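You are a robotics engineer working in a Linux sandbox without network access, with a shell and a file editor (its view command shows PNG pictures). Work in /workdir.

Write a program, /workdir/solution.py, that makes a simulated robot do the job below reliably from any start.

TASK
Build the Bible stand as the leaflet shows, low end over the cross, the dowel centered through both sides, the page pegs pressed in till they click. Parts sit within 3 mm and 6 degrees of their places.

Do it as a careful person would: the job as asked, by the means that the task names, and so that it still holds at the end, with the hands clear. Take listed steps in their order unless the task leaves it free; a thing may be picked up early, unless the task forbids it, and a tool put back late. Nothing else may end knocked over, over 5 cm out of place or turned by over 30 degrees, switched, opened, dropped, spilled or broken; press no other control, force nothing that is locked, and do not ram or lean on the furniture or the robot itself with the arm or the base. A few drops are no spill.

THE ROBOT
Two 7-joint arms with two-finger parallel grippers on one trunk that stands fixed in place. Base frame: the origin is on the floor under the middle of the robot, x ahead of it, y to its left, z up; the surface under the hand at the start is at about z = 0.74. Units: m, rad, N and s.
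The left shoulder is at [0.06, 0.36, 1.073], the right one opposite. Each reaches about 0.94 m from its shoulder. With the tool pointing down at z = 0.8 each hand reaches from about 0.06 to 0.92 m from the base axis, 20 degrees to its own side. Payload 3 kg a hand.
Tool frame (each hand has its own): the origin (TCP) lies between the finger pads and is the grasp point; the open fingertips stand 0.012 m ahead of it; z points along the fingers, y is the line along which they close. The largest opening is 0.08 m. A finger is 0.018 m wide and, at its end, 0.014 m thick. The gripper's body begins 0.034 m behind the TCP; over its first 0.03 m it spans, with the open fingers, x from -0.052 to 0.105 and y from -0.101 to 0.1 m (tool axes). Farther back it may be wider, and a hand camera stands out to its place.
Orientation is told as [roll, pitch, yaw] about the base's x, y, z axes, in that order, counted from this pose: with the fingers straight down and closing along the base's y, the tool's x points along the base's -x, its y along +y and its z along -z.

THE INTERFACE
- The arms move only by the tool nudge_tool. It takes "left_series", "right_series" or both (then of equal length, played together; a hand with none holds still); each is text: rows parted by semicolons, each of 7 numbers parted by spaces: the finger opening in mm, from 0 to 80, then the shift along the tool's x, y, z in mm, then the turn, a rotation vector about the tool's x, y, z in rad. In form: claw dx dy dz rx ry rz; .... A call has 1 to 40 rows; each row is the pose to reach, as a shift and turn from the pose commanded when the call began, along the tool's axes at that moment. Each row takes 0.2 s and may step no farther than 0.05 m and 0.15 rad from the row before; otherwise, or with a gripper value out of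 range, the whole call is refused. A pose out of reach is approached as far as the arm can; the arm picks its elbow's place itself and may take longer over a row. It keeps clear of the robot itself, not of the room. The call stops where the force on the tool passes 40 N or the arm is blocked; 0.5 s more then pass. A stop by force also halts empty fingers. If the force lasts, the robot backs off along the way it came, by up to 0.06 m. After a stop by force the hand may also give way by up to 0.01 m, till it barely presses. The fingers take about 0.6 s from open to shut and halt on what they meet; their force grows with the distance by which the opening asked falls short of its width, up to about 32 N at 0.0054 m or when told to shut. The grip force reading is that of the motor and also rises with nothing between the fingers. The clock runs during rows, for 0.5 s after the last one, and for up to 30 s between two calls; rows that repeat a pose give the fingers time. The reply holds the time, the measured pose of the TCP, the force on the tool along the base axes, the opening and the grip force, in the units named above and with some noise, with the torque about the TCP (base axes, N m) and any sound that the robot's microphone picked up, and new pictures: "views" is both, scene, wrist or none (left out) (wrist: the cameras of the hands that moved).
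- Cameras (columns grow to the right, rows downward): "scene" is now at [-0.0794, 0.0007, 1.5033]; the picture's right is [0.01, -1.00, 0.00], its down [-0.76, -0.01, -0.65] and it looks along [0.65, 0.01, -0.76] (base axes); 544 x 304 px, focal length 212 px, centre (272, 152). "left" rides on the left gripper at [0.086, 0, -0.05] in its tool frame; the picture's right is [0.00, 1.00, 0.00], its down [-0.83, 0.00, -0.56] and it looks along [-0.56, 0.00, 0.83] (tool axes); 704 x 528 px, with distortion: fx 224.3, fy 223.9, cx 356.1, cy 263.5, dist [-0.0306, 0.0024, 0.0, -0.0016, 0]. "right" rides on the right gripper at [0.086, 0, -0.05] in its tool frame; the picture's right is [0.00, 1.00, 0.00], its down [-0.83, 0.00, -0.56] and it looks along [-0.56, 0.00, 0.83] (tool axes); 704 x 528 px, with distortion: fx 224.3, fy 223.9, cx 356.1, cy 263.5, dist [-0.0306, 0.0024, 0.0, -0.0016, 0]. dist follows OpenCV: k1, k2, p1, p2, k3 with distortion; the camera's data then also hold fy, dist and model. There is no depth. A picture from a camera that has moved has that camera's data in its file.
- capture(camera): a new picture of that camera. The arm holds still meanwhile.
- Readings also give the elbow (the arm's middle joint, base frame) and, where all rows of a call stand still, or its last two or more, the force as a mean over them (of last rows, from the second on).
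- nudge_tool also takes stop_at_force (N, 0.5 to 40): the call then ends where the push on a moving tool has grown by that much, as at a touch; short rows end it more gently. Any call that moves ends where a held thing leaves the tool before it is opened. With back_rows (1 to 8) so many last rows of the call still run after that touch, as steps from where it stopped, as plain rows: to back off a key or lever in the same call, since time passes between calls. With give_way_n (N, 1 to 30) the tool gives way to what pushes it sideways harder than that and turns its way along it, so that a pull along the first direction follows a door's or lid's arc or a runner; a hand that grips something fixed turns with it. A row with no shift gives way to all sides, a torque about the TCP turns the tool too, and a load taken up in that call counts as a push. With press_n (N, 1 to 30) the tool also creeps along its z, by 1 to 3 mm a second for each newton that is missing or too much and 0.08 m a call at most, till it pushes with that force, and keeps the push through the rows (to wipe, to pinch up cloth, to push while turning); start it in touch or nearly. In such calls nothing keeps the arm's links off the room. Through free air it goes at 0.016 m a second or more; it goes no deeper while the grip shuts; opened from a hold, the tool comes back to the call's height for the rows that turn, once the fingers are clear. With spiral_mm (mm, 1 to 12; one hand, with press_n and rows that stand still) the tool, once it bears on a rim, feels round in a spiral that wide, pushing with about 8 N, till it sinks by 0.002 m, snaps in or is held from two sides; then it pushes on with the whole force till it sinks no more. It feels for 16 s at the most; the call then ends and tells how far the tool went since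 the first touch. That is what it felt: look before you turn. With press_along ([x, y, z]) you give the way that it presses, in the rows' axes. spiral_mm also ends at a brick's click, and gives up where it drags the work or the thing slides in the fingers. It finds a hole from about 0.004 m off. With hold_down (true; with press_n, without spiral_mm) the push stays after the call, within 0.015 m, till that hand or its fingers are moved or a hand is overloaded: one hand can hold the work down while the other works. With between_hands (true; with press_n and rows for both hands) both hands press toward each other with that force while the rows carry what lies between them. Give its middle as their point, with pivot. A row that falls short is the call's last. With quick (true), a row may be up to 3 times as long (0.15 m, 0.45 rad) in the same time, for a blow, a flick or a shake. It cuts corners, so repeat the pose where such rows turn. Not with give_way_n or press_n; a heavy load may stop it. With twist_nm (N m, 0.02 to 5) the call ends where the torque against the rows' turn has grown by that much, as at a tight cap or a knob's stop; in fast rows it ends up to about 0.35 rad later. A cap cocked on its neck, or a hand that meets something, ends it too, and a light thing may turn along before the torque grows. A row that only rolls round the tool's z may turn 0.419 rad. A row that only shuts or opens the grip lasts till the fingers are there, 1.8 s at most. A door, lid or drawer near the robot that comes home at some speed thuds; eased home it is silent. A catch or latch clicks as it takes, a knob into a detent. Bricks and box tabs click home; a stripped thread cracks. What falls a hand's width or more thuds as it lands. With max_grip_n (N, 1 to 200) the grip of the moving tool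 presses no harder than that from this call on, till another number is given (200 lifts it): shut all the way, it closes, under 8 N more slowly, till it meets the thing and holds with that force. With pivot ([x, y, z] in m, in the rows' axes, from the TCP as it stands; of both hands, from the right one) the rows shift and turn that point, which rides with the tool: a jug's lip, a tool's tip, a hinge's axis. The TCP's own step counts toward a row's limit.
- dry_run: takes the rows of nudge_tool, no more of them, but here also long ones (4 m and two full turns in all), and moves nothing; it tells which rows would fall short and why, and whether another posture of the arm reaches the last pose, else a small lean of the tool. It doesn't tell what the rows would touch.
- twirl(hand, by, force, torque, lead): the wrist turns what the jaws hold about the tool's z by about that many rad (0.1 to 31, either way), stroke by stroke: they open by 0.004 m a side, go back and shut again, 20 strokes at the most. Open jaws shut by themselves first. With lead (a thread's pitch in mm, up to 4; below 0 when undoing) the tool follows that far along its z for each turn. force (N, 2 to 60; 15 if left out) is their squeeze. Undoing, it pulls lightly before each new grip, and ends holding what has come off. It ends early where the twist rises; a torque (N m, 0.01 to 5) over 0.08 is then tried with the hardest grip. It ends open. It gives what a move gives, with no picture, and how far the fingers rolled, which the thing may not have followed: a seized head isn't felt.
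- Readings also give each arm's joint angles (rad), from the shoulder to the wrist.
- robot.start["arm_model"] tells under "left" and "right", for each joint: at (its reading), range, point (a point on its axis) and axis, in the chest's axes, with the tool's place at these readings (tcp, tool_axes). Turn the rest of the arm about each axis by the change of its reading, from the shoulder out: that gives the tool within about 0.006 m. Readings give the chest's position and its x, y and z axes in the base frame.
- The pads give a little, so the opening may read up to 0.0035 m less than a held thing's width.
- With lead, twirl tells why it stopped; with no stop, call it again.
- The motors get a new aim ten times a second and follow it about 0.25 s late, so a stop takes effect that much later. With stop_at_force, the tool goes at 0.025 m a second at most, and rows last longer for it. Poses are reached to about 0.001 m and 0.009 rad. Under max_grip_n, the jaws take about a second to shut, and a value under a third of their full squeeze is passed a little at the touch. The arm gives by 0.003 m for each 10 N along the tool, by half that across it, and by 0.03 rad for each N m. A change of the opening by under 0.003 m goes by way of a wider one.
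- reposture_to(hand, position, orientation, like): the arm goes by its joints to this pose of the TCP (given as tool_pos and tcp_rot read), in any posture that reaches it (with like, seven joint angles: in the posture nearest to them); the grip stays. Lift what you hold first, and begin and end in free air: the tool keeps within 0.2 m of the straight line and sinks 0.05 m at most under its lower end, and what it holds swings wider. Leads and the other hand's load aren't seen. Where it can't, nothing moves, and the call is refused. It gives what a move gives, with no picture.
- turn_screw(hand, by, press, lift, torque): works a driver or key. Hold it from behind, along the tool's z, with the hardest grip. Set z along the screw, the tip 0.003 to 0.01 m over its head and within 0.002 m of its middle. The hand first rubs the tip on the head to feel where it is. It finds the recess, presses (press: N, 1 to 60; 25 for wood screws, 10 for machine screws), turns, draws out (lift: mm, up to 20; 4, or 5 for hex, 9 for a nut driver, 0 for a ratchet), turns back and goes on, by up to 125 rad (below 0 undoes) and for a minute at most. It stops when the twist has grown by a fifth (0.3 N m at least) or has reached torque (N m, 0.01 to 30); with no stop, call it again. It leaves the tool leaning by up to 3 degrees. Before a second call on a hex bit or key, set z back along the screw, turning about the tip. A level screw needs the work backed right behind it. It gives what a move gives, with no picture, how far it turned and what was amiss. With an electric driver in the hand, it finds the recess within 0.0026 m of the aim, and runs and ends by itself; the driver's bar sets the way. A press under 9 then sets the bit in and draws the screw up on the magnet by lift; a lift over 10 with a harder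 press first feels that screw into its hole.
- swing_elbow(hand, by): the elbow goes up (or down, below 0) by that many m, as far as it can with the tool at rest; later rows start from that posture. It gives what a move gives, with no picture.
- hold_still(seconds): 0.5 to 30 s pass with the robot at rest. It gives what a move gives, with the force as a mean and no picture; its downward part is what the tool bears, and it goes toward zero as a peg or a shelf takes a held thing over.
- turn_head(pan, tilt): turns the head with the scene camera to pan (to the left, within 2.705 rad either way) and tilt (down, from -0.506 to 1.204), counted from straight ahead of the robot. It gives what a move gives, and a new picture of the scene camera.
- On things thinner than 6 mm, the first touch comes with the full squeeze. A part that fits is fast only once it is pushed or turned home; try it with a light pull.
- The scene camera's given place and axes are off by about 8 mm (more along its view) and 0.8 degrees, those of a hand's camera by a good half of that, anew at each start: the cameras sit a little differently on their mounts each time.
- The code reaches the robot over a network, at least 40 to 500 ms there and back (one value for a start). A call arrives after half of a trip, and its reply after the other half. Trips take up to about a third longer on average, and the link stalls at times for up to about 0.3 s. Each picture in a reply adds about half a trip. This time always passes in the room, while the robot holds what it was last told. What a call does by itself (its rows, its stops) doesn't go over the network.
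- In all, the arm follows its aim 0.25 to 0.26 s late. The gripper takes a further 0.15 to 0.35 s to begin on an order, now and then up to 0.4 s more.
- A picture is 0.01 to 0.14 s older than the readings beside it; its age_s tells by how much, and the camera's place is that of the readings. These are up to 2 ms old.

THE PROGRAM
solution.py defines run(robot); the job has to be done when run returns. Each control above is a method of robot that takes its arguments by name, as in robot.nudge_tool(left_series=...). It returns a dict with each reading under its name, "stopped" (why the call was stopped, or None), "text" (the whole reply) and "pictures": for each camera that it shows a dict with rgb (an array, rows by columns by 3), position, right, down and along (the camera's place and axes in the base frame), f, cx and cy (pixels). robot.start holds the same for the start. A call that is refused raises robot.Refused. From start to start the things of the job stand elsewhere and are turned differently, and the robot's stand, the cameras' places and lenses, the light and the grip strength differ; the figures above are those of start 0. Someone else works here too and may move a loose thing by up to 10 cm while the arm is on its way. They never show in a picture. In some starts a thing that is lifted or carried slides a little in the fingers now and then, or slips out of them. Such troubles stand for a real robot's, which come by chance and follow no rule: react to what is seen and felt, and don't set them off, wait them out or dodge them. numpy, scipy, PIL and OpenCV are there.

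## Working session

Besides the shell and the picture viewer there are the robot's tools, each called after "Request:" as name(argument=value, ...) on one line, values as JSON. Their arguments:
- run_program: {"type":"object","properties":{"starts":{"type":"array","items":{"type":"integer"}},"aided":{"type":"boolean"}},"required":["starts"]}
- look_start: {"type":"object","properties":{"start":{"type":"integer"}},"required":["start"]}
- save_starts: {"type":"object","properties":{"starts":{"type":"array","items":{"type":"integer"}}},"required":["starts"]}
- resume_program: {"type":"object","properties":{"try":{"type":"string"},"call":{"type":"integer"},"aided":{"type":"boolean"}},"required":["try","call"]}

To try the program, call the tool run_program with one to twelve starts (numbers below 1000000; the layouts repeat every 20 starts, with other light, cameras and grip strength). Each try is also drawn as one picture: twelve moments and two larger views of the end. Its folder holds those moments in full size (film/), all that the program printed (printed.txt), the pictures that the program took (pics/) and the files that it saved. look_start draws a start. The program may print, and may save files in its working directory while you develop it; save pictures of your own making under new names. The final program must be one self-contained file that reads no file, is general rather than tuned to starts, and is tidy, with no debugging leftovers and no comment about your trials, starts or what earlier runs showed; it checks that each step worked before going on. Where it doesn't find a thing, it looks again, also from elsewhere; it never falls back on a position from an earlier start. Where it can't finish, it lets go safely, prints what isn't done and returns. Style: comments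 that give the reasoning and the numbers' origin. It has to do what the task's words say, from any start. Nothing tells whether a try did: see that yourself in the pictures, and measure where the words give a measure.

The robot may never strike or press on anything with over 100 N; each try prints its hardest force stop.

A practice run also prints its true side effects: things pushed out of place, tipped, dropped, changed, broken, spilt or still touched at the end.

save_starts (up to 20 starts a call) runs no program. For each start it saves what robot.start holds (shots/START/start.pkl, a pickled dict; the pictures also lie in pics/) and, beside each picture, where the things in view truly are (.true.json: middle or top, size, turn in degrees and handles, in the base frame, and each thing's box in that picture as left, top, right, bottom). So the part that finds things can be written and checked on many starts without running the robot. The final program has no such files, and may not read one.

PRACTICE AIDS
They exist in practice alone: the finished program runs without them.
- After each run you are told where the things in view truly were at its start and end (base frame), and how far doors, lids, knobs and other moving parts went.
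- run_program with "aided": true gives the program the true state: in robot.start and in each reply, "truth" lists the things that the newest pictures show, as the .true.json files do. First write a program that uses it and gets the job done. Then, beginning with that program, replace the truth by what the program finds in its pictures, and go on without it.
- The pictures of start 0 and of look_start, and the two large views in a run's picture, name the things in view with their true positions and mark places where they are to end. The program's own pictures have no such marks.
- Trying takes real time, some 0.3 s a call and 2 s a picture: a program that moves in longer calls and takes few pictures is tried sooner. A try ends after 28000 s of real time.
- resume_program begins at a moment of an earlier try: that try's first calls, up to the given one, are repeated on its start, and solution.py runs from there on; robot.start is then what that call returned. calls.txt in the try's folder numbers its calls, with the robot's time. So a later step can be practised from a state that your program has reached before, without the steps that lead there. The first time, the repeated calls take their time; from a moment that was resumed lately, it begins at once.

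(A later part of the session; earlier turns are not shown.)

View /workdir/runs/028_start105/film.png

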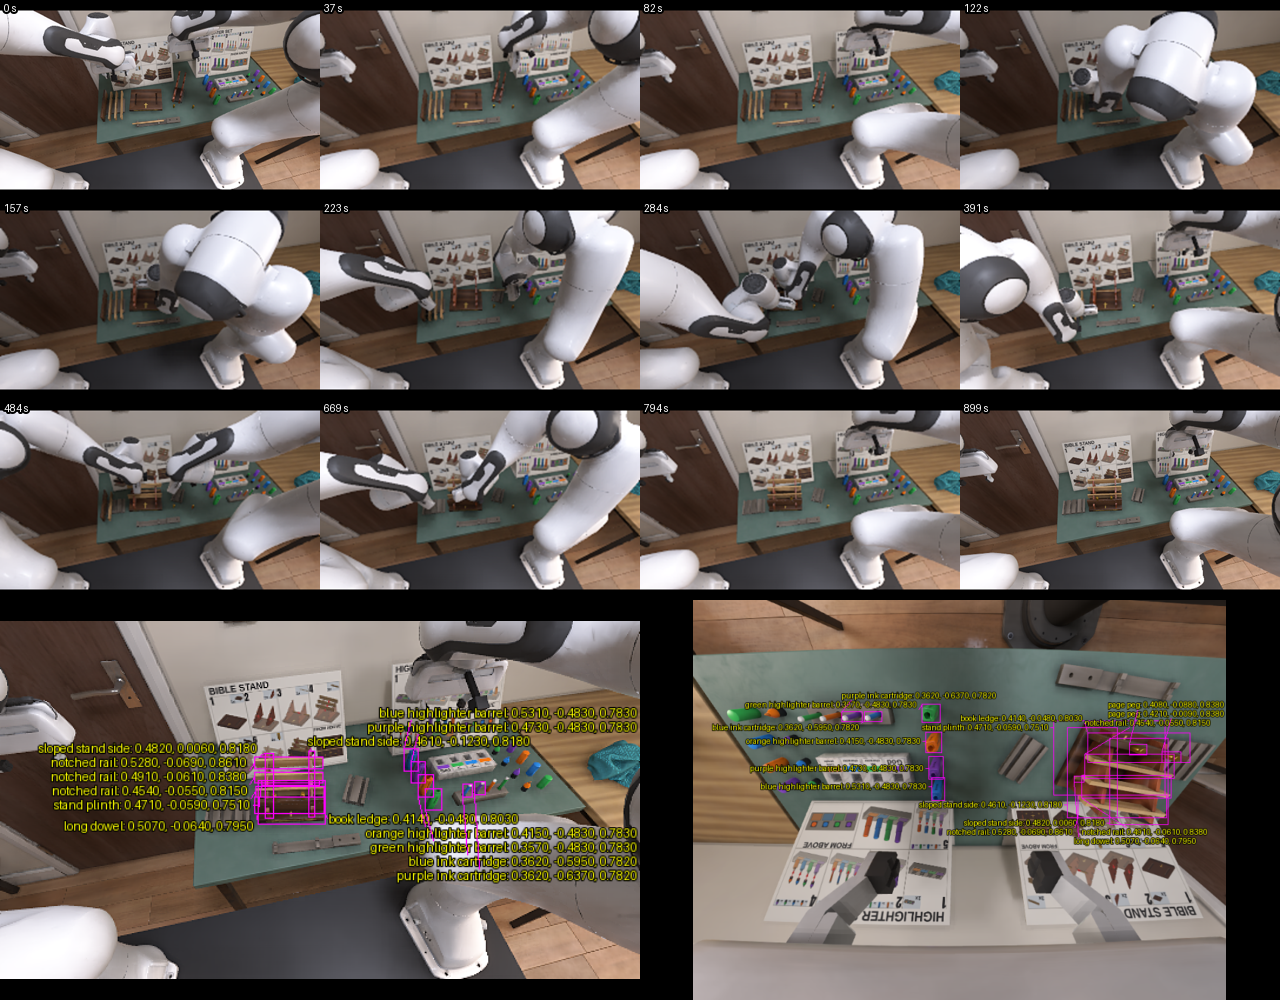

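Request:
run_program(starts=[112,113,114,115,116,117,118,119,120,121,122,123], aided=false)

```text
start 112: the program ran to its end; ended at 1010 s after 513 calls; force stops 0; side effects: none; picture: runs/029_start112/film.png
truly, at the start (base frame, m): stand plinth middle [0.482, 0.022, 0.751], turned -93.0 degrees; sloped stand side middle [0.449, -0.19, 0.815], turned -85.0 degrees; sloped stand side middle [0.453, -0.228, 0.815], turned -85.0 degrees; notched rail middle [0.49, 0.183, 0.76], turned -1.0 degrees; notched rail middle [0.473, 0.332, 0.755], turned -4.0 degrees; notched rail middle [0.491, 0.251, 0.76], turned -1.0 degrees; book ledge middle [0.492, 0.285, 0.772], turned -1.0 degrees; long dowel middle [0.338, 0.081, 0.757], turned -90.0 degrees; bible stand leaflet middle [0.691, -0.05, 0.873], turned -91.0 degrees; light switch rocker middle [0.784, 0.1, 1.193], turned to 7.0 degrees (shut -7.0, open 7.0); door lever middle [0.822, 0.511, 1.021], turned to -0.0 degrees (shut 0.0, open 40.0); rail holder middle [0.491, 0.234, 0.746], turned -1.0 degrees; side holder middle [0.451, -0.209, 0.748], turned 5.0 degrees; blue highlighter barrel middle [0.531, -0.383, 0.783], turned -87.0 degrees; purple highlighter barrel middle [0.473, -0.383, 0.783], turned -84.0 degrees
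truly, at the end (base frame, m): stand plinth middle [0.484, 0.03, 0.751], turned -91.0 degrees; sloped stand side middle [0.485, 0.095, 0.818], turned -91.0 degrees; sloped stand side middle [0.484, -0.035, 0.818], turned -91.0 degrees; notched rail middle [0.466, 0.03, 0.815], turned -90.0 degrees; notched rail middle [0.542, 0.029, 0.861], turned -91.0 degrees; notched rail middle [0.504, 0.03, 0.838], turned -90.0 degrees; book ledge middle [0.426, 0.031, 0.803], turned -91.0 degrees; long dowel middle [0.52, 0.029, 0.795], turned -90.0 degrees; page peg middle [0.426, -0.009, 0.838], turned 169.0 degrees; page peg middle [0.427, 0.071, 0.838], turned -52.0 degrees; orange highlighter barrel middle [0.415, -0.383, 0.783], turned -78.0 degrees; green highlighter barrel middle [0.357, -0.383, 0.783], turned -99.0 degrees; blue ink cartridge middle [0.362, -0.495, 0.782], turned -90.0 degrees; purple highlighter barrel middle [0.473, -0.383, 0.783], turned -84.0 degrees; purple ink cartridge middle [0.362, -0.537, 0.782], turned -90.0 degrees; blue highlighter barrel middle [0.531, -0.383, 0.783], turned -87.0 degrees
truly, parts that move: light switch rocker turns from -7 (shut) to 7 (open) degrees: 7 at the start, 7 to 7 on the way, 7 at the end; door lever turns from 0 (shut) to 40 (open) degrees: -0 at the start, -0 to -0 on the way, -0 at the end
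At the dowel: the plinth is not where it was.
The stand is built.

start 113: the program ran to its end; ended at 728 s after 391 calls; force stops 0; side effects: none; picture: runs/029_start113/film.png
truly, at the start (base frame, m): stand plinth middle [0.489, 0.004, 0.751], turned -90.0 degrees; sloped stand side middle [0.454, -0.236, 0.815], turned -74.0 degrees; sloped stand side middle [0.465, -0.272, 0.815], turned -74.0 degrees; notched rail middle [0.453, 0.149, 0.76], turned 0.0 degrees; notched rail middle [0.453, 0.183, 0.76], turned 0.0 degrees; notched rail middle [0.453, 0.217, 0.76], turned 0.0 degrees; book ledge middle [0.453, 0.251, 0.772], turned 0.0 degrees; long dowel middle [0.359, 0.03, 0.757], turned -95.0 degrees; page peg middle [0.457, -0.152, 0.757], turned 162.0 degrees; blue highlighter barrel middle [0.531, -0.433, 0.783], turned -87.0 degrees; purple highlighter barrel middle [0.473, -0.433, 0.783], turned -84.0 degrees; side holder middle [0.459, -0.254, 0.748], turned 16.0 degrees; rail holder middle [0.453, 0.2, 0.746], turned 0.0 degrees; orange highlighter barrel middle [0.415, -0.433, 0.783], turned -78.0 degrees; bible stand leaflet middle [0.686, -0.013, 0.873], turned -89.0 degrees; green highlighter barrel middle [0.357, -0.433, 0.783], turned -99.0 degrees
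truly, at the end (base frame, m): stand plinth middle [0.49, 0.004, 0.751], turned -90.0 degrees; sloped stand side middle [0.489, 0.07, 0.818], turned -90.0 degrees; sloped stand side middle [0.49, -0.06, 0.818], turned -90.0 degrees; notched rail middle [0.471, 0.005, 0.815], turned -90.0 degrees; notched rail middle [0.509, 0.004, 0.838], turned -90.0 degrees; notched rail middle [0.547, 0.005, 0.861], turned -90.0 degrees; book ledge middle [0.431, 0.004, 0.803], turned -90.0 degrees; long dowel middle [0.525, 0.005, 0.795], turned -90.0 degrees; page peg middle [0.432, -0.036, 0.838], turned 99.0 degrees; page peg middle [0.431, 0.044, 0.838], turned -30.0 degrees; orange highlighter barrel middle [0.415, -0.433, 0.783], turned -78.0 degrees; green highlighter barrel middle [0.357, -0.433, 0.783], turned -99.0 degrees; purple highlighter barrel middle [0.473, -0.433, 0.783], turned -84.0 degrees; blue ink cartridge middle [0.362, -0.545, 0.782], turned -90.0 degrees; blue highlighter barrel middle [0.531, -0.433, 0.783], turned -87.0 degrees; purple ink cartridge middle [0.362, -0.587, 0.782], turned -90.0 degrees
truly, parts that move: door lever turns from 0 (shut) to 40 (open) degrees: -0 at the start, -0 to -0 on the way, -0 at the end
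The stand is built.

start 114: the program ran to its end; ended at 897 s after 482 calls; force stops 0; side effects: none; picture: runs/029_start114/film.png
truly, at the start (base frame, m): stand plinth middle [0.527, 0.035, 0.751], turned -88.0 degrees; sloped stand side middle [0.493, -0.167, 0.815], turned -98.0 degrees; sloped stand side middle [0.488, -0.205, 0.815], turned -98.0 degrees; notched rail middle [0.474, 0.204, 0.76], turned 2.0 degrees; notched rail middle [0.472, 0.238, 0.76], turned 2.0 degrees; notched rail middle [0.471, 0.272, 0.76], turned 2.0 degrees; book ledge middle [0.469, 0.306, 0.772], turned 2.0 degrees; long dowel middle [0.386, 0.062, 0.757], turned -102.0 degrees; page peg middle [0.518, -0.111, 0.757], turned 176.0 degrees; page peg middle [0.323, -0.049, 0.746], turned -103.0 degrees; rail holder middle [0.471, 0.255, 0.746], turned 2.0 degrees; bible stand leaflet middle [0.739, -0.007, 0.873], turned -90.0 degrees; side holder middle [0.49, -0.186, 0.748], turned -8.0 degrees; light switch rocker middle [0.833, 0.1, 1.193], turned to 7.0 degrees (shut -7.0, open 7.0); blue highlighter barrel middle [0.581, -0.383, 0.783], turned -87.0 degrees; dowel rest middle [0.374, 0.006, 0.748], turned -102.0 degrees
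truly, at the end (base frame, m): stand plinth middle [0.528, 0.036, 0.751], turned -87.0 degrees; sloped stand side middle [0.525, 0.101, 0.818], turned -87.0 degrees; sloped stand side middle [0.532, -0.029, 0.818], turned -87.0 degrees; notched rail middle [0.511, 0.035, 0.815], turned -87.0 degrees; notched rail middle [0.549, 0.037, 0.838], turned -87.0 degrees; notched rail middle [0.586, 0.038, 0.861], turned -87.0 degrees; book ledge middle [0.471, 0.033, 0.803], turned -87.0 degrees; long dowel middle [0.564, 0.038, 0.795], turned -87.0 degrees; page peg middle [0.472, -0.006, 0.838], turned -108.0 degrees; page peg middle [0.468, 0.073, 0.838], turned 28.0 degrees; green highlighter barrel middle [0.407, -0.383, 0.783], turned -99.0 degrees; blue ink cartridge middle [0.412, -0.495, 0.782], turned -90.0 degrees; orange highlighter barrel middle [0.465, -0.383, 0.783], turned -78.0 degrees; purple ink cartridge middle [0.412, -0.537, 0.782], turned -90.0 degrees; purple highlighter barrel middle [0.523, -0.383, 0.783], turned -84.0 degrees; orange ink cartridge middle [0.412, -0.579, 0.782], turned -90.0 degrees
truly, parts that move: light switch rocker turns from -7 (shut) to 7 (open) degrees: 7 at the start, 7 to 7 on the way, 7 at the end
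At the right peg: the peg slipped out of the fingers.
The stand is built.

start 115: the program ran to its end; ended at 788 s after 431 calls; force stops 0; side effects: none; picture: runs/029_start115/film.png
truly, at the start (base frame, m): stand plinth middle [0.491, 0.032, 0.751], turned -94.0 degrees; sloped stand side middle [0.46, -0.122, 0.815], turned -96.0 degrees; sloped stand side middle [0.457, -0.16, 0.815], turned -96.0 degrees; notched rail middle [0.279, 0.022, 0.755], turned 89.0 degrees; notched rail middle [0.45, 0.22, 0.76], turned 1.0 degrees; notched rail middle [0.449, 0.254, 0.76], turned 1.0 degrees; book ledge middle [0.448, 0.288, 0.772], turned 1.0 degrees; long dowel middle [0.351, 0.091, 0.757], turned -88.0 degrees; page peg middle [0.29, 0.185, 0.757], turned -74.0 degrees; page peg middle [0.511, -0.212, 0.757], turned -30.0 degrees; bible stand leaflet middle [0.689, 0.013, 0.873], turned -90.0 degrees; rail holder middle [0.449, 0.237, 0.746], turned 1.0 degrees; side holder middle [0.458, -0.141, 0.748], turned -6.0 degrees; blue highlighter barrel middle [0.531, -0.383, 0.783], turned -87.0 degrees; purple highlighter barrel middle [0.473, -0.383, 0.783], turned -84.0 degrees; dowel rest middle [0.353, 0.033, 0.748], turned -88.0 degrees
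truly, at the end (base frame, m): stand plinth middle [0.491, 0.032, 0.751], turned -94.0 degrees; sloped stand side middle [0.495, 0.098, 0.818], turned -94.0 degrees; sloped stand side middle [0.487, -0.032, 0.818], turned -94.0 degrees; notched rail middle [0.511, 0.031, 0.838], turned 86.0 degrees; notched rail middle [0.473, 0.034, 0.815], turned -94.0 degrees; notched rail middle [0.549, 0.029, 0.861], turned -94.0 degrees; book ledge middle [0.433, 0.036, 0.803], turned -94.0 degrees; long dowel middle [0.527, 0.03, 0.795], turned -94.0 degrees; page peg middle [0.436, 0.076, 0.838], turned -81.0 degrees; page peg middle [0.431, -0.004, 0.838], turned -31.0 degrees; orange highlighter barrel middle [0.415, -0.383, 0.783], turned -78.0 degrees; green highlighter barrel middle [0.357, -0.383, 0.783], turned -99.0 degrees; blue ink cartridge middle [0.362, -0.495, 0.782], turned -90.0 degrees; purple highlighter barrel middle [0.473, -0.383, 0.783], turned -84.0 degrees; purple ink cartridge middle [0.362, -0.537, 0.782], turned -90.0 degrees; blue highlighter barrel middle [0.531, -0.383, 0.783], turned -87.0 degrees
truly, parts that move: door lever turns from 0 (shut) to 40 (open) degrees: -0 at the start, -0 to -0 on the way, -0 at the end
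The stand is built.

start 116: the program ran to its end; ended at 823 s after 455 calls; force stops 0; side effects: none; picture: runs/029_start116/film.png
truly, at the start (base frame, m): stand plinth middle [0.536, 0.061, 0.751], turned -83.0 degrees; sloped stand side middle [0.489, -0.091, 0.815], turned -91.0 degrees; sloped stand side middle [0.489, -0.129, 0.815], turned -91.0 degrees; notched rail middle [0.452, 0.254, 0.76], turned -2.0 degrees; notched rail middle [0.337, 0.106, 0.755], turned -97.0 degrees; notched rail middle [0.455, 0.322, 0.76], turned -2.0 degrees; book ledge middle [0.456, 0.356, 0.772], turned -2.0 degrees; long dowel middle [0.387, 0.129, 0.757], turned -88.0 degrees; page peg middle [0.63, -0.137, 0.757], turned -149.0 degrees; page peg middle [0.4, -0.17, 0.757], turned -143.0 degrees; rail holder middle [0.454, 0.305, 0.746], turned -2.0 degrees; purple highlighter barrel middle [0.523, -0.333, 0.783], turned -84.0 degrees; blue highlighter barrel middle [0.581, -0.333, 0.783], turned -87.0 degrees; orange highlighter barrel middle [0.465, -0.333, 0.783], turned -78.0 degrees; bible stand leaflet middle [0.743, 0.137, 0.873], turned -90.0 degrees; side holder middle [0.489, -0.11, 0.748], turned -1.0 degrees
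truly, at the end (base frame, m): stand plinth middle [0.536, 0.062, 0.751], turned -83.0 degrees; sloped stand side middle [0.528, 0.126, 0.818], turned -83.0 degrees; sloped stand side middle [0.543, -0.003, 0.818], turned -83.0 degrees; notched rail middle [0.555, 0.064, 0.838], turned -83.0 degrees; notched rail middle [0.518, 0.06, 0.815], turned -83.0 degrees; notched rail middle [0.593, 0.068, 0.861], turned -83.0 degrees; book ledge middle [0.478, 0.056, 0.803], turned -83.0 degrees; long dowel middle [0.571, 0.066, 0.795], turned -83.0 degrees; page peg middle [0.483, 0.016, 0.838], turned -149.0 degrees; page peg middle [0.473, 0.096, 0.838], turned -137.0 degrees; blue ink cartridge middle [0.412, -0.445, 0.782], turned -90.0 degrees; purple ink cartridge middle [0.412, -0.487, 0.782], turned -90.0 degrees; green highlighter barrel middle [0.407, -0.333, 0.783], turned -99.0 degrees; orange ink cartridge middle [0.412, -0.529, 0.782], turned -90.0 degrees; orange highlighter barrel middle [0.465, -0.333, 0.783], turned -78.0 degrees; green ink cartridge middle [0.412, -0.571, 0.782], turned -90.0 degrees
truly, parts that move: light switch rocker turns from -7 (shut) to 7 (open) degrees: 7 at the start, 7 to 7 on the way, 7 at the end
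The stand is built.

start 117: the program ran to its end; ended at 837 s after 455 calls; force stops 0; side effects: none; picture: runs/029_start117/film.png
truly, at the start (base frame, m): stand plinth middle [0.542, -0.005, 0.751], turned -92.0 degrees; sloped stand side middle [0.421, -0.179, 0.815], turned -68.0 degrees; sloped stand side middle [0.436, -0.215, 0.815], turned -68.0 degrees; notched rail middle [0.523, 0.139, 0.76], turned 7.0 degrees; notched rail middle [0.519, 0.173, 0.76], turned 7.0 degrees; notched rail middle [0.514, 0.207, 0.76], turned 7.0 degrees; book ledge middle [0.51, 0.241, 0.772], turned 7.0 degrees; long dowel middle [0.357, 0.09, 0.757], turned -85.0 degrees; page peg middle [0.418, 0.048, 0.757], turned 81.0 degrees; rail holder middle [0.516, 0.19, 0.746], turned 7.0 degrees; blue highlighter barrel middle [0.581, -0.383, 0.783], turned -87.0 degrees; purple highlighter barrel middle [0.523, -0.383, 0.783], turned -84.0 degrees; light switch rocker middle [0.833, 0.1, 1.193], turned to 7.0 degrees (shut -7.0, open 7.0); bible stand leaflet middle [0.751, 0.014, 0.873], turned -90.0 degrees; orange highlighter barrel middle [0.465, -0.383, 0.783], turned -78.0 degrees; side holder middle [0.429, -0.197, 0.748], turned 22.0 degrees
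truly, at the end (base frame, m): stand plinth middle [0.542, -0.004, 0.751], turned -92.0 degrees; sloped stand side middle [0.544, 0.06, 0.818], turned -92.0 degrees; sloped stand side middle [0.54, -0.07, 0.818], turned -92.0 degrees; notched rail middle [0.524, -0.004, 0.815], turned -92.0 degrees; notched rail middle [0.562, -0.005, 0.838], turned -92.0 degrees; notched rail middle [0.6, -0.006, 0.861], turned -92.0 degrees; book ledge middle [0.484, -0.003, 0.803], turned -92.0 degrees; long dowel middle [0.578, -0.006, 0.795], turned -92.0 degrees; page peg middle [0.483, -0.043, 0.838], turned 81.0 degrees; page peg middle [0.485, 0.037, 0.838], turned -104.0 degrees; green highlighter barrel middle [0.407, -0.383, 0.783], turned -99.0 degrees; blue ink cartridge middle [0.412, -0.495, 0.782], turned -90.0 degrees; orange highlighter barrel middle [0.465, -0.383, 0.783], turned -78.0 degrees; purple ink cartridge middle [0.412, -0.537, 0.782], turned -90.0 degrees; purple highlighter barrel middle [0.523, -0.383, 0.783], turned -84.0 degrees; orange ink cartridge middle [0.412, -0.579, 0.782], turned -90.0 degrees
truly, parts that move: light switch rocker turns from -7 (shut) to 7 (open) degrees: 7 at the start, 7 to 7 on the way, 7 at the end
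The stand is built.

start 118: the program ran to its end; ended at 941 s after 563 calls; force stops 0; side effects: none; picture: runs/029_start118/film.png
truly, at the start (base frame, m): stand plinth middle [0.491, -0.13, 0.751], turned -86.0 degrees; sloped stand side middle [0.492, -0.318, 0.815], turned -84.0 degrees; sloped stand side middle [0.495, -0.355, 0.815], turned -84.0 degrees; notched rail middle [0.475, 0.047, 0.76], turned 9.0 degrees; notched rail middle [0.47, 0.081, 0.76], turned 9.0 degrees; notched rail middle [0.465, 0.114, 0.76], turned 9.0 degrees; book ledge middle [0.46, 0.148, 0.772], turned 9.0 degrees; long dowel middle [0.307, -0.118, 0.757], turned -88.0 degrees; page peg middle [0.316, 0.044, 0.757], turned -170.0 degrees; bible stand leaflet middle [0.697, -0.184, 0.873], turned -91.0 degrees; side holder middle [0.493, -0.337, 0.748], turned 6.0 degrees; rail holder middle [0.467, 0.097, 0.746], turned 9.0 degrees; blue highlighter barrel middle [0.531, -0.533, 0.783], turned -87.0 degrees; door lever middle [0.822, 0.361, 1.021], turned to -0.0 degrees (shut 0.0, open 40.0); light switch rocker middle [0.784, -0.05, 1.193], turned to 7.0 degrees (shut -7.0, open 7.0); purple highlighter barrel middle [0.473, -0.533, 0.783], turned -84.0 degrees
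truly, at the end (base frame, m): stand plinth middle [0.491, -0.129, 0.751], turned -86.0 degrees; sloped stand side middle [0.487, -0.064, 0.818], turned -86.0 degrees; sloped stand side middle [0.496, -0.193, 0.818], turned -86.0 degrees; notched rail middle [0.473, -0.129, 0.815], turned 94.0 degrees; notched rail middle [0.511, -0.128, 0.838], turned 94.0 degrees; notched rail middle [0.549, -0.125, 0.861], turned 94.0 degrees; book ledge middle [0.434, -0.132, 0.803], turned -86.0 degrees; long dowel middle [0.527, -0.126, 0.795], turned -86.0 degrees; page peg middle [0.431, -0.092, 0.838], turned -165.0 degrees; page peg middle [0.436, -0.172, 0.838], turned -67.0 degrees; orange highlighter barrel middle [0.415, -0.533, 0.783], turned -78.0 degrees; green highlighter barrel middle [0.357, -0.533, 0.783], turned -99.0 degrees; purple highlighter barrel middle [0.473, -0.533, 0.783], turned -84.0 degrees; blue highlighter barrel middle [0.531, -0.533, 0.783], turned -87.0 degrees; side holder middle [0.493, -0.337, 0.748], turned 6.0 degrees; blue ink cartridge middle [0.362, -0.645, 0.782], turned -90.0 degrees
truly, parts that move: door lever turns from 0 (shut) to 40 (open) degrees: -0 at the start, -0 to -0 on the way, -0 at the end; light switch rocker turns from -7 (shut) to 7 (open) degrees: 7 at the start, 7 to 7 on the way, 7 at the end
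At the right side: the right side does not go in.
The stand is built.

start 119: the program ran to its end; ended at 916 s after 498 calls; force stops 0; side effects: none; picture: runs/029_start119/film.png
truly, at the start (base frame, m): stand plinth middle [0.585, 0.08, 0.751], turned -90.0 degrees; sloped stand side middle [0.582, -0.099, 0.815], turned -98.0 degrees; sloped stand side middle [0.577, -0.137, 0.815], turned -98.0 degrees; notched rail middle [0.542, 0.235, 0.76], turned -2.0 degrees; notched rail middle [0.543, 0.269, 0.76], turned -2.0 degrees; notched rail middle [0.544, 0.303, 0.76], turned -2.0 degrees; book ledge middle [0.545, 0.337, 0.772], turned -2.0 degrees; long dowel middle [0.407, 0.058, 0.757], turned -83.0 degrees; page peg middle [0.637, -0.048, 0.757], turned 54.0 degrees; page peg middle [0.417, 0.262, 0.757], turned 8.0 degrees; side holder middle [0.58, -0.118, 0.748], turned -8.0 degrees; dowel rest middle [0.415, 0.001, 0.748], turned -83.0 degrees; rail holder middle [0.544, 0.286, 0.746], turned -2.0 degrees; bible stand leaflet middle [0.797, 0.025, 0.873], turned -89.0 degrees; purple highlighter barrel middle [0.573, -0.333, 0.783], turned -84.0 degrees; orange highlighter barrel middle [0.515, -0.333, 0.783], turned -78.0 degrees
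truly, at the end (base frame, m): stand plinth middle [0.585, 0.08, 0.751], turned -89.0 degrees; sloped stand side middle [0.585, 0.145, 0.818], turned -89.0 degrees; sloped stand side middle [0.586, 0.015, 0.818], turned -89.0 degrees; notched rail middle [0.568, 0.08, 0.815], turned -89.0 degrees; notched rail middle [0.605, 0.081, 0.838], turned -89.0 degrees; notched rail middle [0.643, 0.081, 0.861], turned -89.0 degrees; book ledge middle [0.528, 0.08, 0.803], turned -90.0 degrees; long dowel middle [0.622, 0.08, 0.795], turned -90.0 degrees; page peg middle [0.528, 0.04, 0.838], turned -8.0 degrees; page peg middle [0.527, 0.12, 0.838], turned 13.0 degrees; blue ink cartridge middle [0.462, -0.445, 0.782], turned -90.0 degrees; purple ink cartridge middle [0.462, -0.487, 0.782], turned -90.0 degrees; green highlighter barrel middle [0.457, -0.333, 0.783], turned -99.0 degrees; orange ink cartridge middle [0.462, -0.529, 0.782], turned -90.0 degrees; orange highlighter barrel middle [0.515, -0.333, 0.783], turned -78.0 degrees; green ink cartridge middle [0.462, -0.571, 0.782], turned -90.0 degrees
At the dowel: it found no way there; nothing moved.
At the right peg: the right peg does not sit.
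The stand is built.

start 120: the program ran to its end; ended at 764 s after 448 calls; force stops 0; side effects: none; picture: runs/029_start120/film.png
truly, at the start (base frame, m): stand plinth middle [0.636, -0.008, 0.751], turned -89.0 degrees; sloped stand side middle [0.553, -0.158, 0.815], turned -76.0 degrees; sloped stand side middle [0.562, -0.195, 0.815], turned -76.0 degrees; notched rail middle [0.602, 0.189, 0.76], turned -1.0 degrees; notched rail middle [0.603, 0.223, 0.76], turned -1.0 degrees; notched rail middle [0.603, 0.257, 0.76], turned -1.0 degrees; book ledge middle [0.604, 0.291, 0.772], turned -1.0 degrees; long dowel middle [0.498, 0.074, 0.757], turned -89.0 degrees; page peg middle [0.437, 0.0, 0.757], turned -53.0 degrees; page peg middle [0.442, 0.129, 0.757], turned 55.0 degrees; rail holder middle [0.603, 0.24, 0.746], turned -1.0 degrees; side holder middle [0.558, -0.177, 0.748], turned 14.0 degrees; blue highlighter barrel middle [0.681, -0.383, 0.783], turned -87.0 degrees; purple highlighter barrel middle [0.623, -0.383, 0.783], turned -84.0 degrees; orange highlighter barrel middle [0.565, -0.383, 0.783], turned -78.0 degrees; green highlighter barrel middle [0.507, -0.383, 0.783], turned -99.0 degrees
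truly, at the end (base frame, m): stand plinth middle [0.635, -0.006, 0.751], turned -89.0 degrees; sloped stand side middle [0.635, 0.059, 0.818], turned -89.0 degrees; sloped stand side middle [0.637, -0.071, 0.818], turned -89.0 degrees; notched rail middle [0.618, -0.006, 0.815], turned -89.0 degrees; notched rail middle [0.656, -0.006, 0.838], turned -89.0 degrees; notched rail middle [0.694, -0.005, 0.861], turned -89.0 degrees; book ledge middle [0.578, -0.007, 0.803], turned -89.0 degrees; long dowel middle [0.672, -0.006, 0.795], turned -89.0 degrees; page peg middle [0.579, -0.047, 0.838], turned -82.0 degrees; page peg middle [0.577, 0.034, 0.838], turned 64.0 degrees; green highlighter barrel middle [0.507, -0.383, 0.783], turned -99.0 degrees; blue ink cartridge middle [0.512, -0.495, 0.782], turned -90.0 degrees; purple ink cartridge middle [0.512, -0.537, 0.782], turned -90.0 degrees; orange highlighter barrel middle [0.565, -0.383, 0.783], turned -78.0 degrees; orange ink cartridge middle [0.512, -0.579, 0.782], turned -90.0 degrees; cartridge holder middle [0.512, -0.558, 0.753], turned -90.0 degrees
truly, parts that move: light switch rocker turns from -7 (shut) to 7 (open) degrees: 7 at the start, 7 to 7 on the way, 7 at the end
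The stand is built.

start 121: the program ran to its end; ended at 845 s after 440 calls; force stops 0; side effects: none; picture: runs/029_start121/film.png
truly, at the start (base frame, m): stand plinth middle [0.581, 0.0, 0.751], turned -89.0 degrees; sloped stand side middle [0.545, -0.14, 0.815], turned -87.0 degrees; sloped stand side middle [0.547, -0.178, 0.815], turned -87.0 degrees; notched rail middle [0.513, 0.195, 0.76], turned -3.0 degrees; notched rail middle [0.515, 0.229, 0.76], turned -3.0 degrees; notched rail middle [0.517, 0.263, 0.76], turned -3.0 degrees; book ledge middle [0.519, 0.297, 0.772], turned -3.0 degrees; long dowel middle [0.395, 0.07, 0.757], turned -86.0 degrees; page peg middle [0.524, -0.236, 0.757], turned 67.0 degrees; light switch rocker middle [0.883, 0.1, 1.193], turned to 7.0 degrees (shut -7.0, open 7.0); blue highlighter barrel middle [0.631, -0.383, 0.783], turned -87.0 degrees; purple highlighter barrel middle [0.573, -0.383, 0.783], turned -84.0 degrees; rail holder middle [0.516, 0.246, 0.746], turned -3.0 degrees; side holder middle [0.546, -0.159, 0.748], turned 3.0 degrees; orange highlighter barrel middle [0.515, -0.383, 0.783], turned -78.0 degrees; bible stand leaflet middle [0.791, 0.032, 0.873], turned -90.0 degrees
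truly, at the end (base frame, m): stand plinth middle [0.581, 0.0, 0.751], turned -89.0 degrees; sloped stand side middle [0.58, 0.065, 0.818], turned -89.0 degrees; sloped stand side middle [0.582, -0.065, 0.818], turned -89.0 degrees; notched rail middle [0.563, 0.0, 0.815], turned -89.0 degrees; notched rail middle [0.601, 0.001, 0.838], turned -89.0 degrees; notched rail middle [0.639, 0.002, 0.861], turned -89.0 degrees; book ledge middle [0.523, -0.001, 0.803], turned -89.0 degrees; long dowel middle [0.617, 0.001, 0.795], turned -89.0 degrees; page peg middle [0.524, -0.041, 0.838], turned 61.0 degrees; page peg middle [0.522, 0.039, 0.838], turned 45.0 degrees; green highlighter barrel middle [0.457, -0.383, 0.783], turned -99.0 degrees; blue ink cartridge middle [0.462, -0.495, 0.782], turned -90.0 degrees; orange highlighter barrel middle [0.515, -0.383, 0.783], turned -78.0 degrees; purple ink cartridge middle [0.462, -0.537, 0.782], turned -90.0 degrees; orange ink cartridge middle [0.462, -0.579, 0.782], turned -90.0 degrees; purple highlighter barrel middle [0.573, -0.383, 0.783], turned -84.0 degrees
truly, parts that move: light switch rocker turns from -7 (shut) to 7 (open) degrees: 7 at the start, 7 to 7 on the way, 7 at the end
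The stand is built.

start 122: the program ran to its end; ended at 851 s after 445 calls; force stops 0; side effects: none; picture: runs/029_start122/film.png
truly, at the start (base frame, m): stand plinth middle [0.505, -0.033, 0.751], turned -89.0 degrees; sloped stand side middle [0.551, -0.23, 0.815], turned -117.0 degrees; sloped stand side middle [0.534, -0.264, 0.815], turned -117.0 degrees; notched rail middle [0.523, 0.147, 0.76], turned -1.0 degrees; notched rail middle [0.524, 0.181, 0.76], turned -1.0 degrees; notched rail middle [0.524, 0.215, 0.76], turned -1.0 degrees; book ledge middle [0.525, 0.249, 0.772], turned -1.0 degrees; long dowel middle [0.383, 0.098, 0.757], turned -90.0 degrees; page peg middle [0.355, -0.16, 0.757], turned 89.0 degrees; rail holder middle [0.524, 0.198, 0.746], turned -1.0 degrees; side holder middle [0.542, -0.247, 0.748], turned -27.0 degrees; light switch rocker middle [0.833, 0.05, 1.193], turned to 7.0 degrees (shut -7.0, open 7.0); bible stand leaflet middle [0.748, -0.039, 0.873], turned -89.0 degrees; blue highlighter barrel middle [0.581, -0.433, 0.783], turned -87.0 degrees; purple highlighter barrel middle [0.523, -0.433, 0.783], turned -84.0 degrees; orange highlighter barrel middle [0.465, -0.433, 0.783], turned -78.0 degrees
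truly, at the end (base frame, m): stand plinth middle [0.505, -0.031, 0.751], turned -88.0 degrees; sloped stand side middle [0.503, 0.034, 0.818], turned -88.0 degrees; sloped stand side middle [0.507, -0.096, 0.818], turned -88.0 degrees; notched rail middle [0.487, -0.032, 0.815], turned -88.0 degrees; notched rail middle [0.525, -0.031, 0.838], turned -88.0 degrees; notched rail middle [0.563, -0.03, 0.861], turned -88.0 degrees; book ledge middle [0.447, -0.032, 0.803], turned -88.0 degrees; long dowel middle [0.541, -0.03, 0.795], turned -88.0 degrees; page peg middle [0.446, 0.008, 0.838], turned 93.0 degrees; page peg middle [0.449, -0.072, 0.838], turned 95.0 degrees; green highlighter barrel middle [0.407, -0.433, 0.783], turned -99.0 degrees; orange highlighter barrel middle [0.465, -0.433, 0.783], turned -78.0 degrees; blue ink cartridge middle [0.412, -0.545, 0.782], turned -90.0 degrees; purple highlighter barrel middle [0.523, -0.433, 0.783], turned -84.0 degrees; purple ink cartridge middle [0.412, -0.587, 0.782], turned -90.0 degrees; blue highlighter barrel middle [0.581, -0.433, 0.783], turned -87.0 degrees
truly, parts that move: light switch rocker turns from -7 (shut) to 7 (open) degrees: 7 at the start, 7 to 7 on the way, 7 at the end
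The stand is built.

start 123: the program ran to its end; ended at 2474 s after 1414 calls; force stops 0; side effects: none; picture: runs/029_start123/film.png
truly, at the start (base frame, m): stand plinth middle [0.568, -0.067, 0.751], turned -86.0 degrees; sloped stand side middle [0.596, -0.233, 0.815], turned -104.0 degrees; sloped stand side middle [0.587, -0.27, 0.815], turned -104.0 degrees; notched rail middle [0.562, 0.082, 0.76], turned 2.0 degrees; notched rail middle [0.561, 0.116, 0.76], turned 2.0 degrees; notched rail middle [0.56, 0.15, 0.76], turned 2.0 degrees; book ledge middle [0.558, 0.184, 0.772], turned 2.0 degrees; long dowel middle [0.408, 0.002, 0.757], turned -97.0 degrees; page peg middle [0.478, -0.213, 0.757], turned -165.0 degrees; page peg middle [0.421, -0.295, 0.757], turned 121.0 degrees; rail holder middle [0.56, 0.133, 0.746], turned 2.0 degrees; side holder middle [0.591, -0.252, 0.748], turned -14.0 degrees; dowel rest middle [0.401, -0.055, 0.748], turned -97.0 degrees; green highlighter barrel middle [0.457, -0.483, 0.783], turned -99.0 degrees; orange highlighter barrel middle [0.515, -0.483, 0.783], turned -78.0 degrees; purple highlighter barrel middle [0.573, -0.483, 0.783], turned -84.0 degrees
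truly, at the end (base frame, m): stand plinth middle [0.575, -0.029, 0.751], turned -70.0 degrees; sloped stand side middle [0.553, 0.032, 0.818], turned -70.0 degrees; sloped stand side middle [0.598, -0.09, 0.818], turned -70.0 degrees; notched rail middle [0.559, -0.035, 0.815], turned -70.0 degrees; notched rail middle [0.594, -0.021, 0.838], turned -70.0 degrees; notched rail middle [0.55, 0.167, 0.76], turned 7.0 degrees; book ledge middle [0.546, 0.201, 0.772], turned 7.0 degrees; long dowel middle [0.611, -0.019, 0.795], turned -70.0 degrees; page peg middle [0.478, -0.213, 0.757], turned -165.0 degrees; page peg middle [0.421, -0.295, 0.757], turned 121.0 degrees; green highlighter barrel middle [0.457, -0.483, 0.783], turned -99.0 degrees; orange highlighter barrel middle [0.515, -0.483, 0.783], turned -78.0 degrees; blue ink cartridge middle [0.462, -0.595, 0.782], turned -90.0 degrees; purple highlighter barrel middle [0.573, -0.483, 0.783], turned -84.0 degrees; purple ink cartridge middle [0.462, -0.637, 0.782], turned -90.0 degrees; blue highlighter barrel middle [0.631, -0.483, 0.783], turned -87.0 degrees
truly, parts that move: light switch rocker turns from -7 (shut) to 7 (open) degrees: 7 at the start, 7 to 7 on the way, 7 at the end; door lever turns from 0 (shut) to 40 (open) degrees: -0 at the start, -0 to -0 on the way, -0 at the end
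At the left side: the left side does not go in.
At the left side: the left side does not go in.
At the left side: the left side does not go in.
At the left side: the left side does not go in.
At the left side: the left side does not go in.
At the left side: the left side does not go in.
At the dowel: the dowel does not go into its hole.
At the middle rail: the plinth is not where it was.
At the dowel: there is no room to move the dowel.
At the dowel: there is no room to move the dowel.
At the dowel: there is no room to move the dowel.
At the dowel: there is no room to move the dowel.
At the dowel: there is no room to move the dowel.
At the dowel: there is no room to move the dowel.
At the dowel: there is no room to move the dowel.
Not done: dowel, top rail, ledge, right peg, left peg.
```

```bash
cd /workdir; ls; ls runs | tail -20; ls runs/029_start123 | head; cat runs/029_start123/printed.txt; wc -l src/*; cmp solution.py dev/final_v1.py && echo same
```

```text
__pycache__
dev
pics
runs
shots
solution.py
src
start0
028_start104
028_start105
028_start106
028_start107
028_start108
028_start109
028_start110
028_start111
029_start112
029_start113
029_start114
029_start115
029_start116
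029_start117
029_start118
029_start119
029_start120
029_start121
029_start122
029_start123
calls.txt
film
film.png
pics
printed.txt
solution.py
At the left side: the left side does not go in.
At the left side: the left side does not go in.
At the left side: the left side does not go in.
At the left side: the left side does not go in.
At the left side: the left side does not go in.
At the left side: the left side does not go in.
At the dowel: the dowel does not go into its hole.
At the middle rail: the plinth is not where it was.
At the dowel: there is no room to move the dowel.
At the dowel: there is no room to move the dowel.
At the dowel: there is no room to move the dowel.
At the dowel: there is no room to move the dowel.
At the dowel: there is no room to move the dowel.
At the dowel: there is no room to move the dowel.
At the dowel: there is no room to move the dowel.
Not done: dowel, top rail, ledge, right peg, left peg.
   270 src/a_geom.py
   128 src/b_parts.py
   200 src/c_vision.py
   168 src/d_volume.py
   235 src/e_arms.py
   290 src/f_world.py
   301 src/g_plan.py
   394 src/h_task.py
  1986 total
same
```

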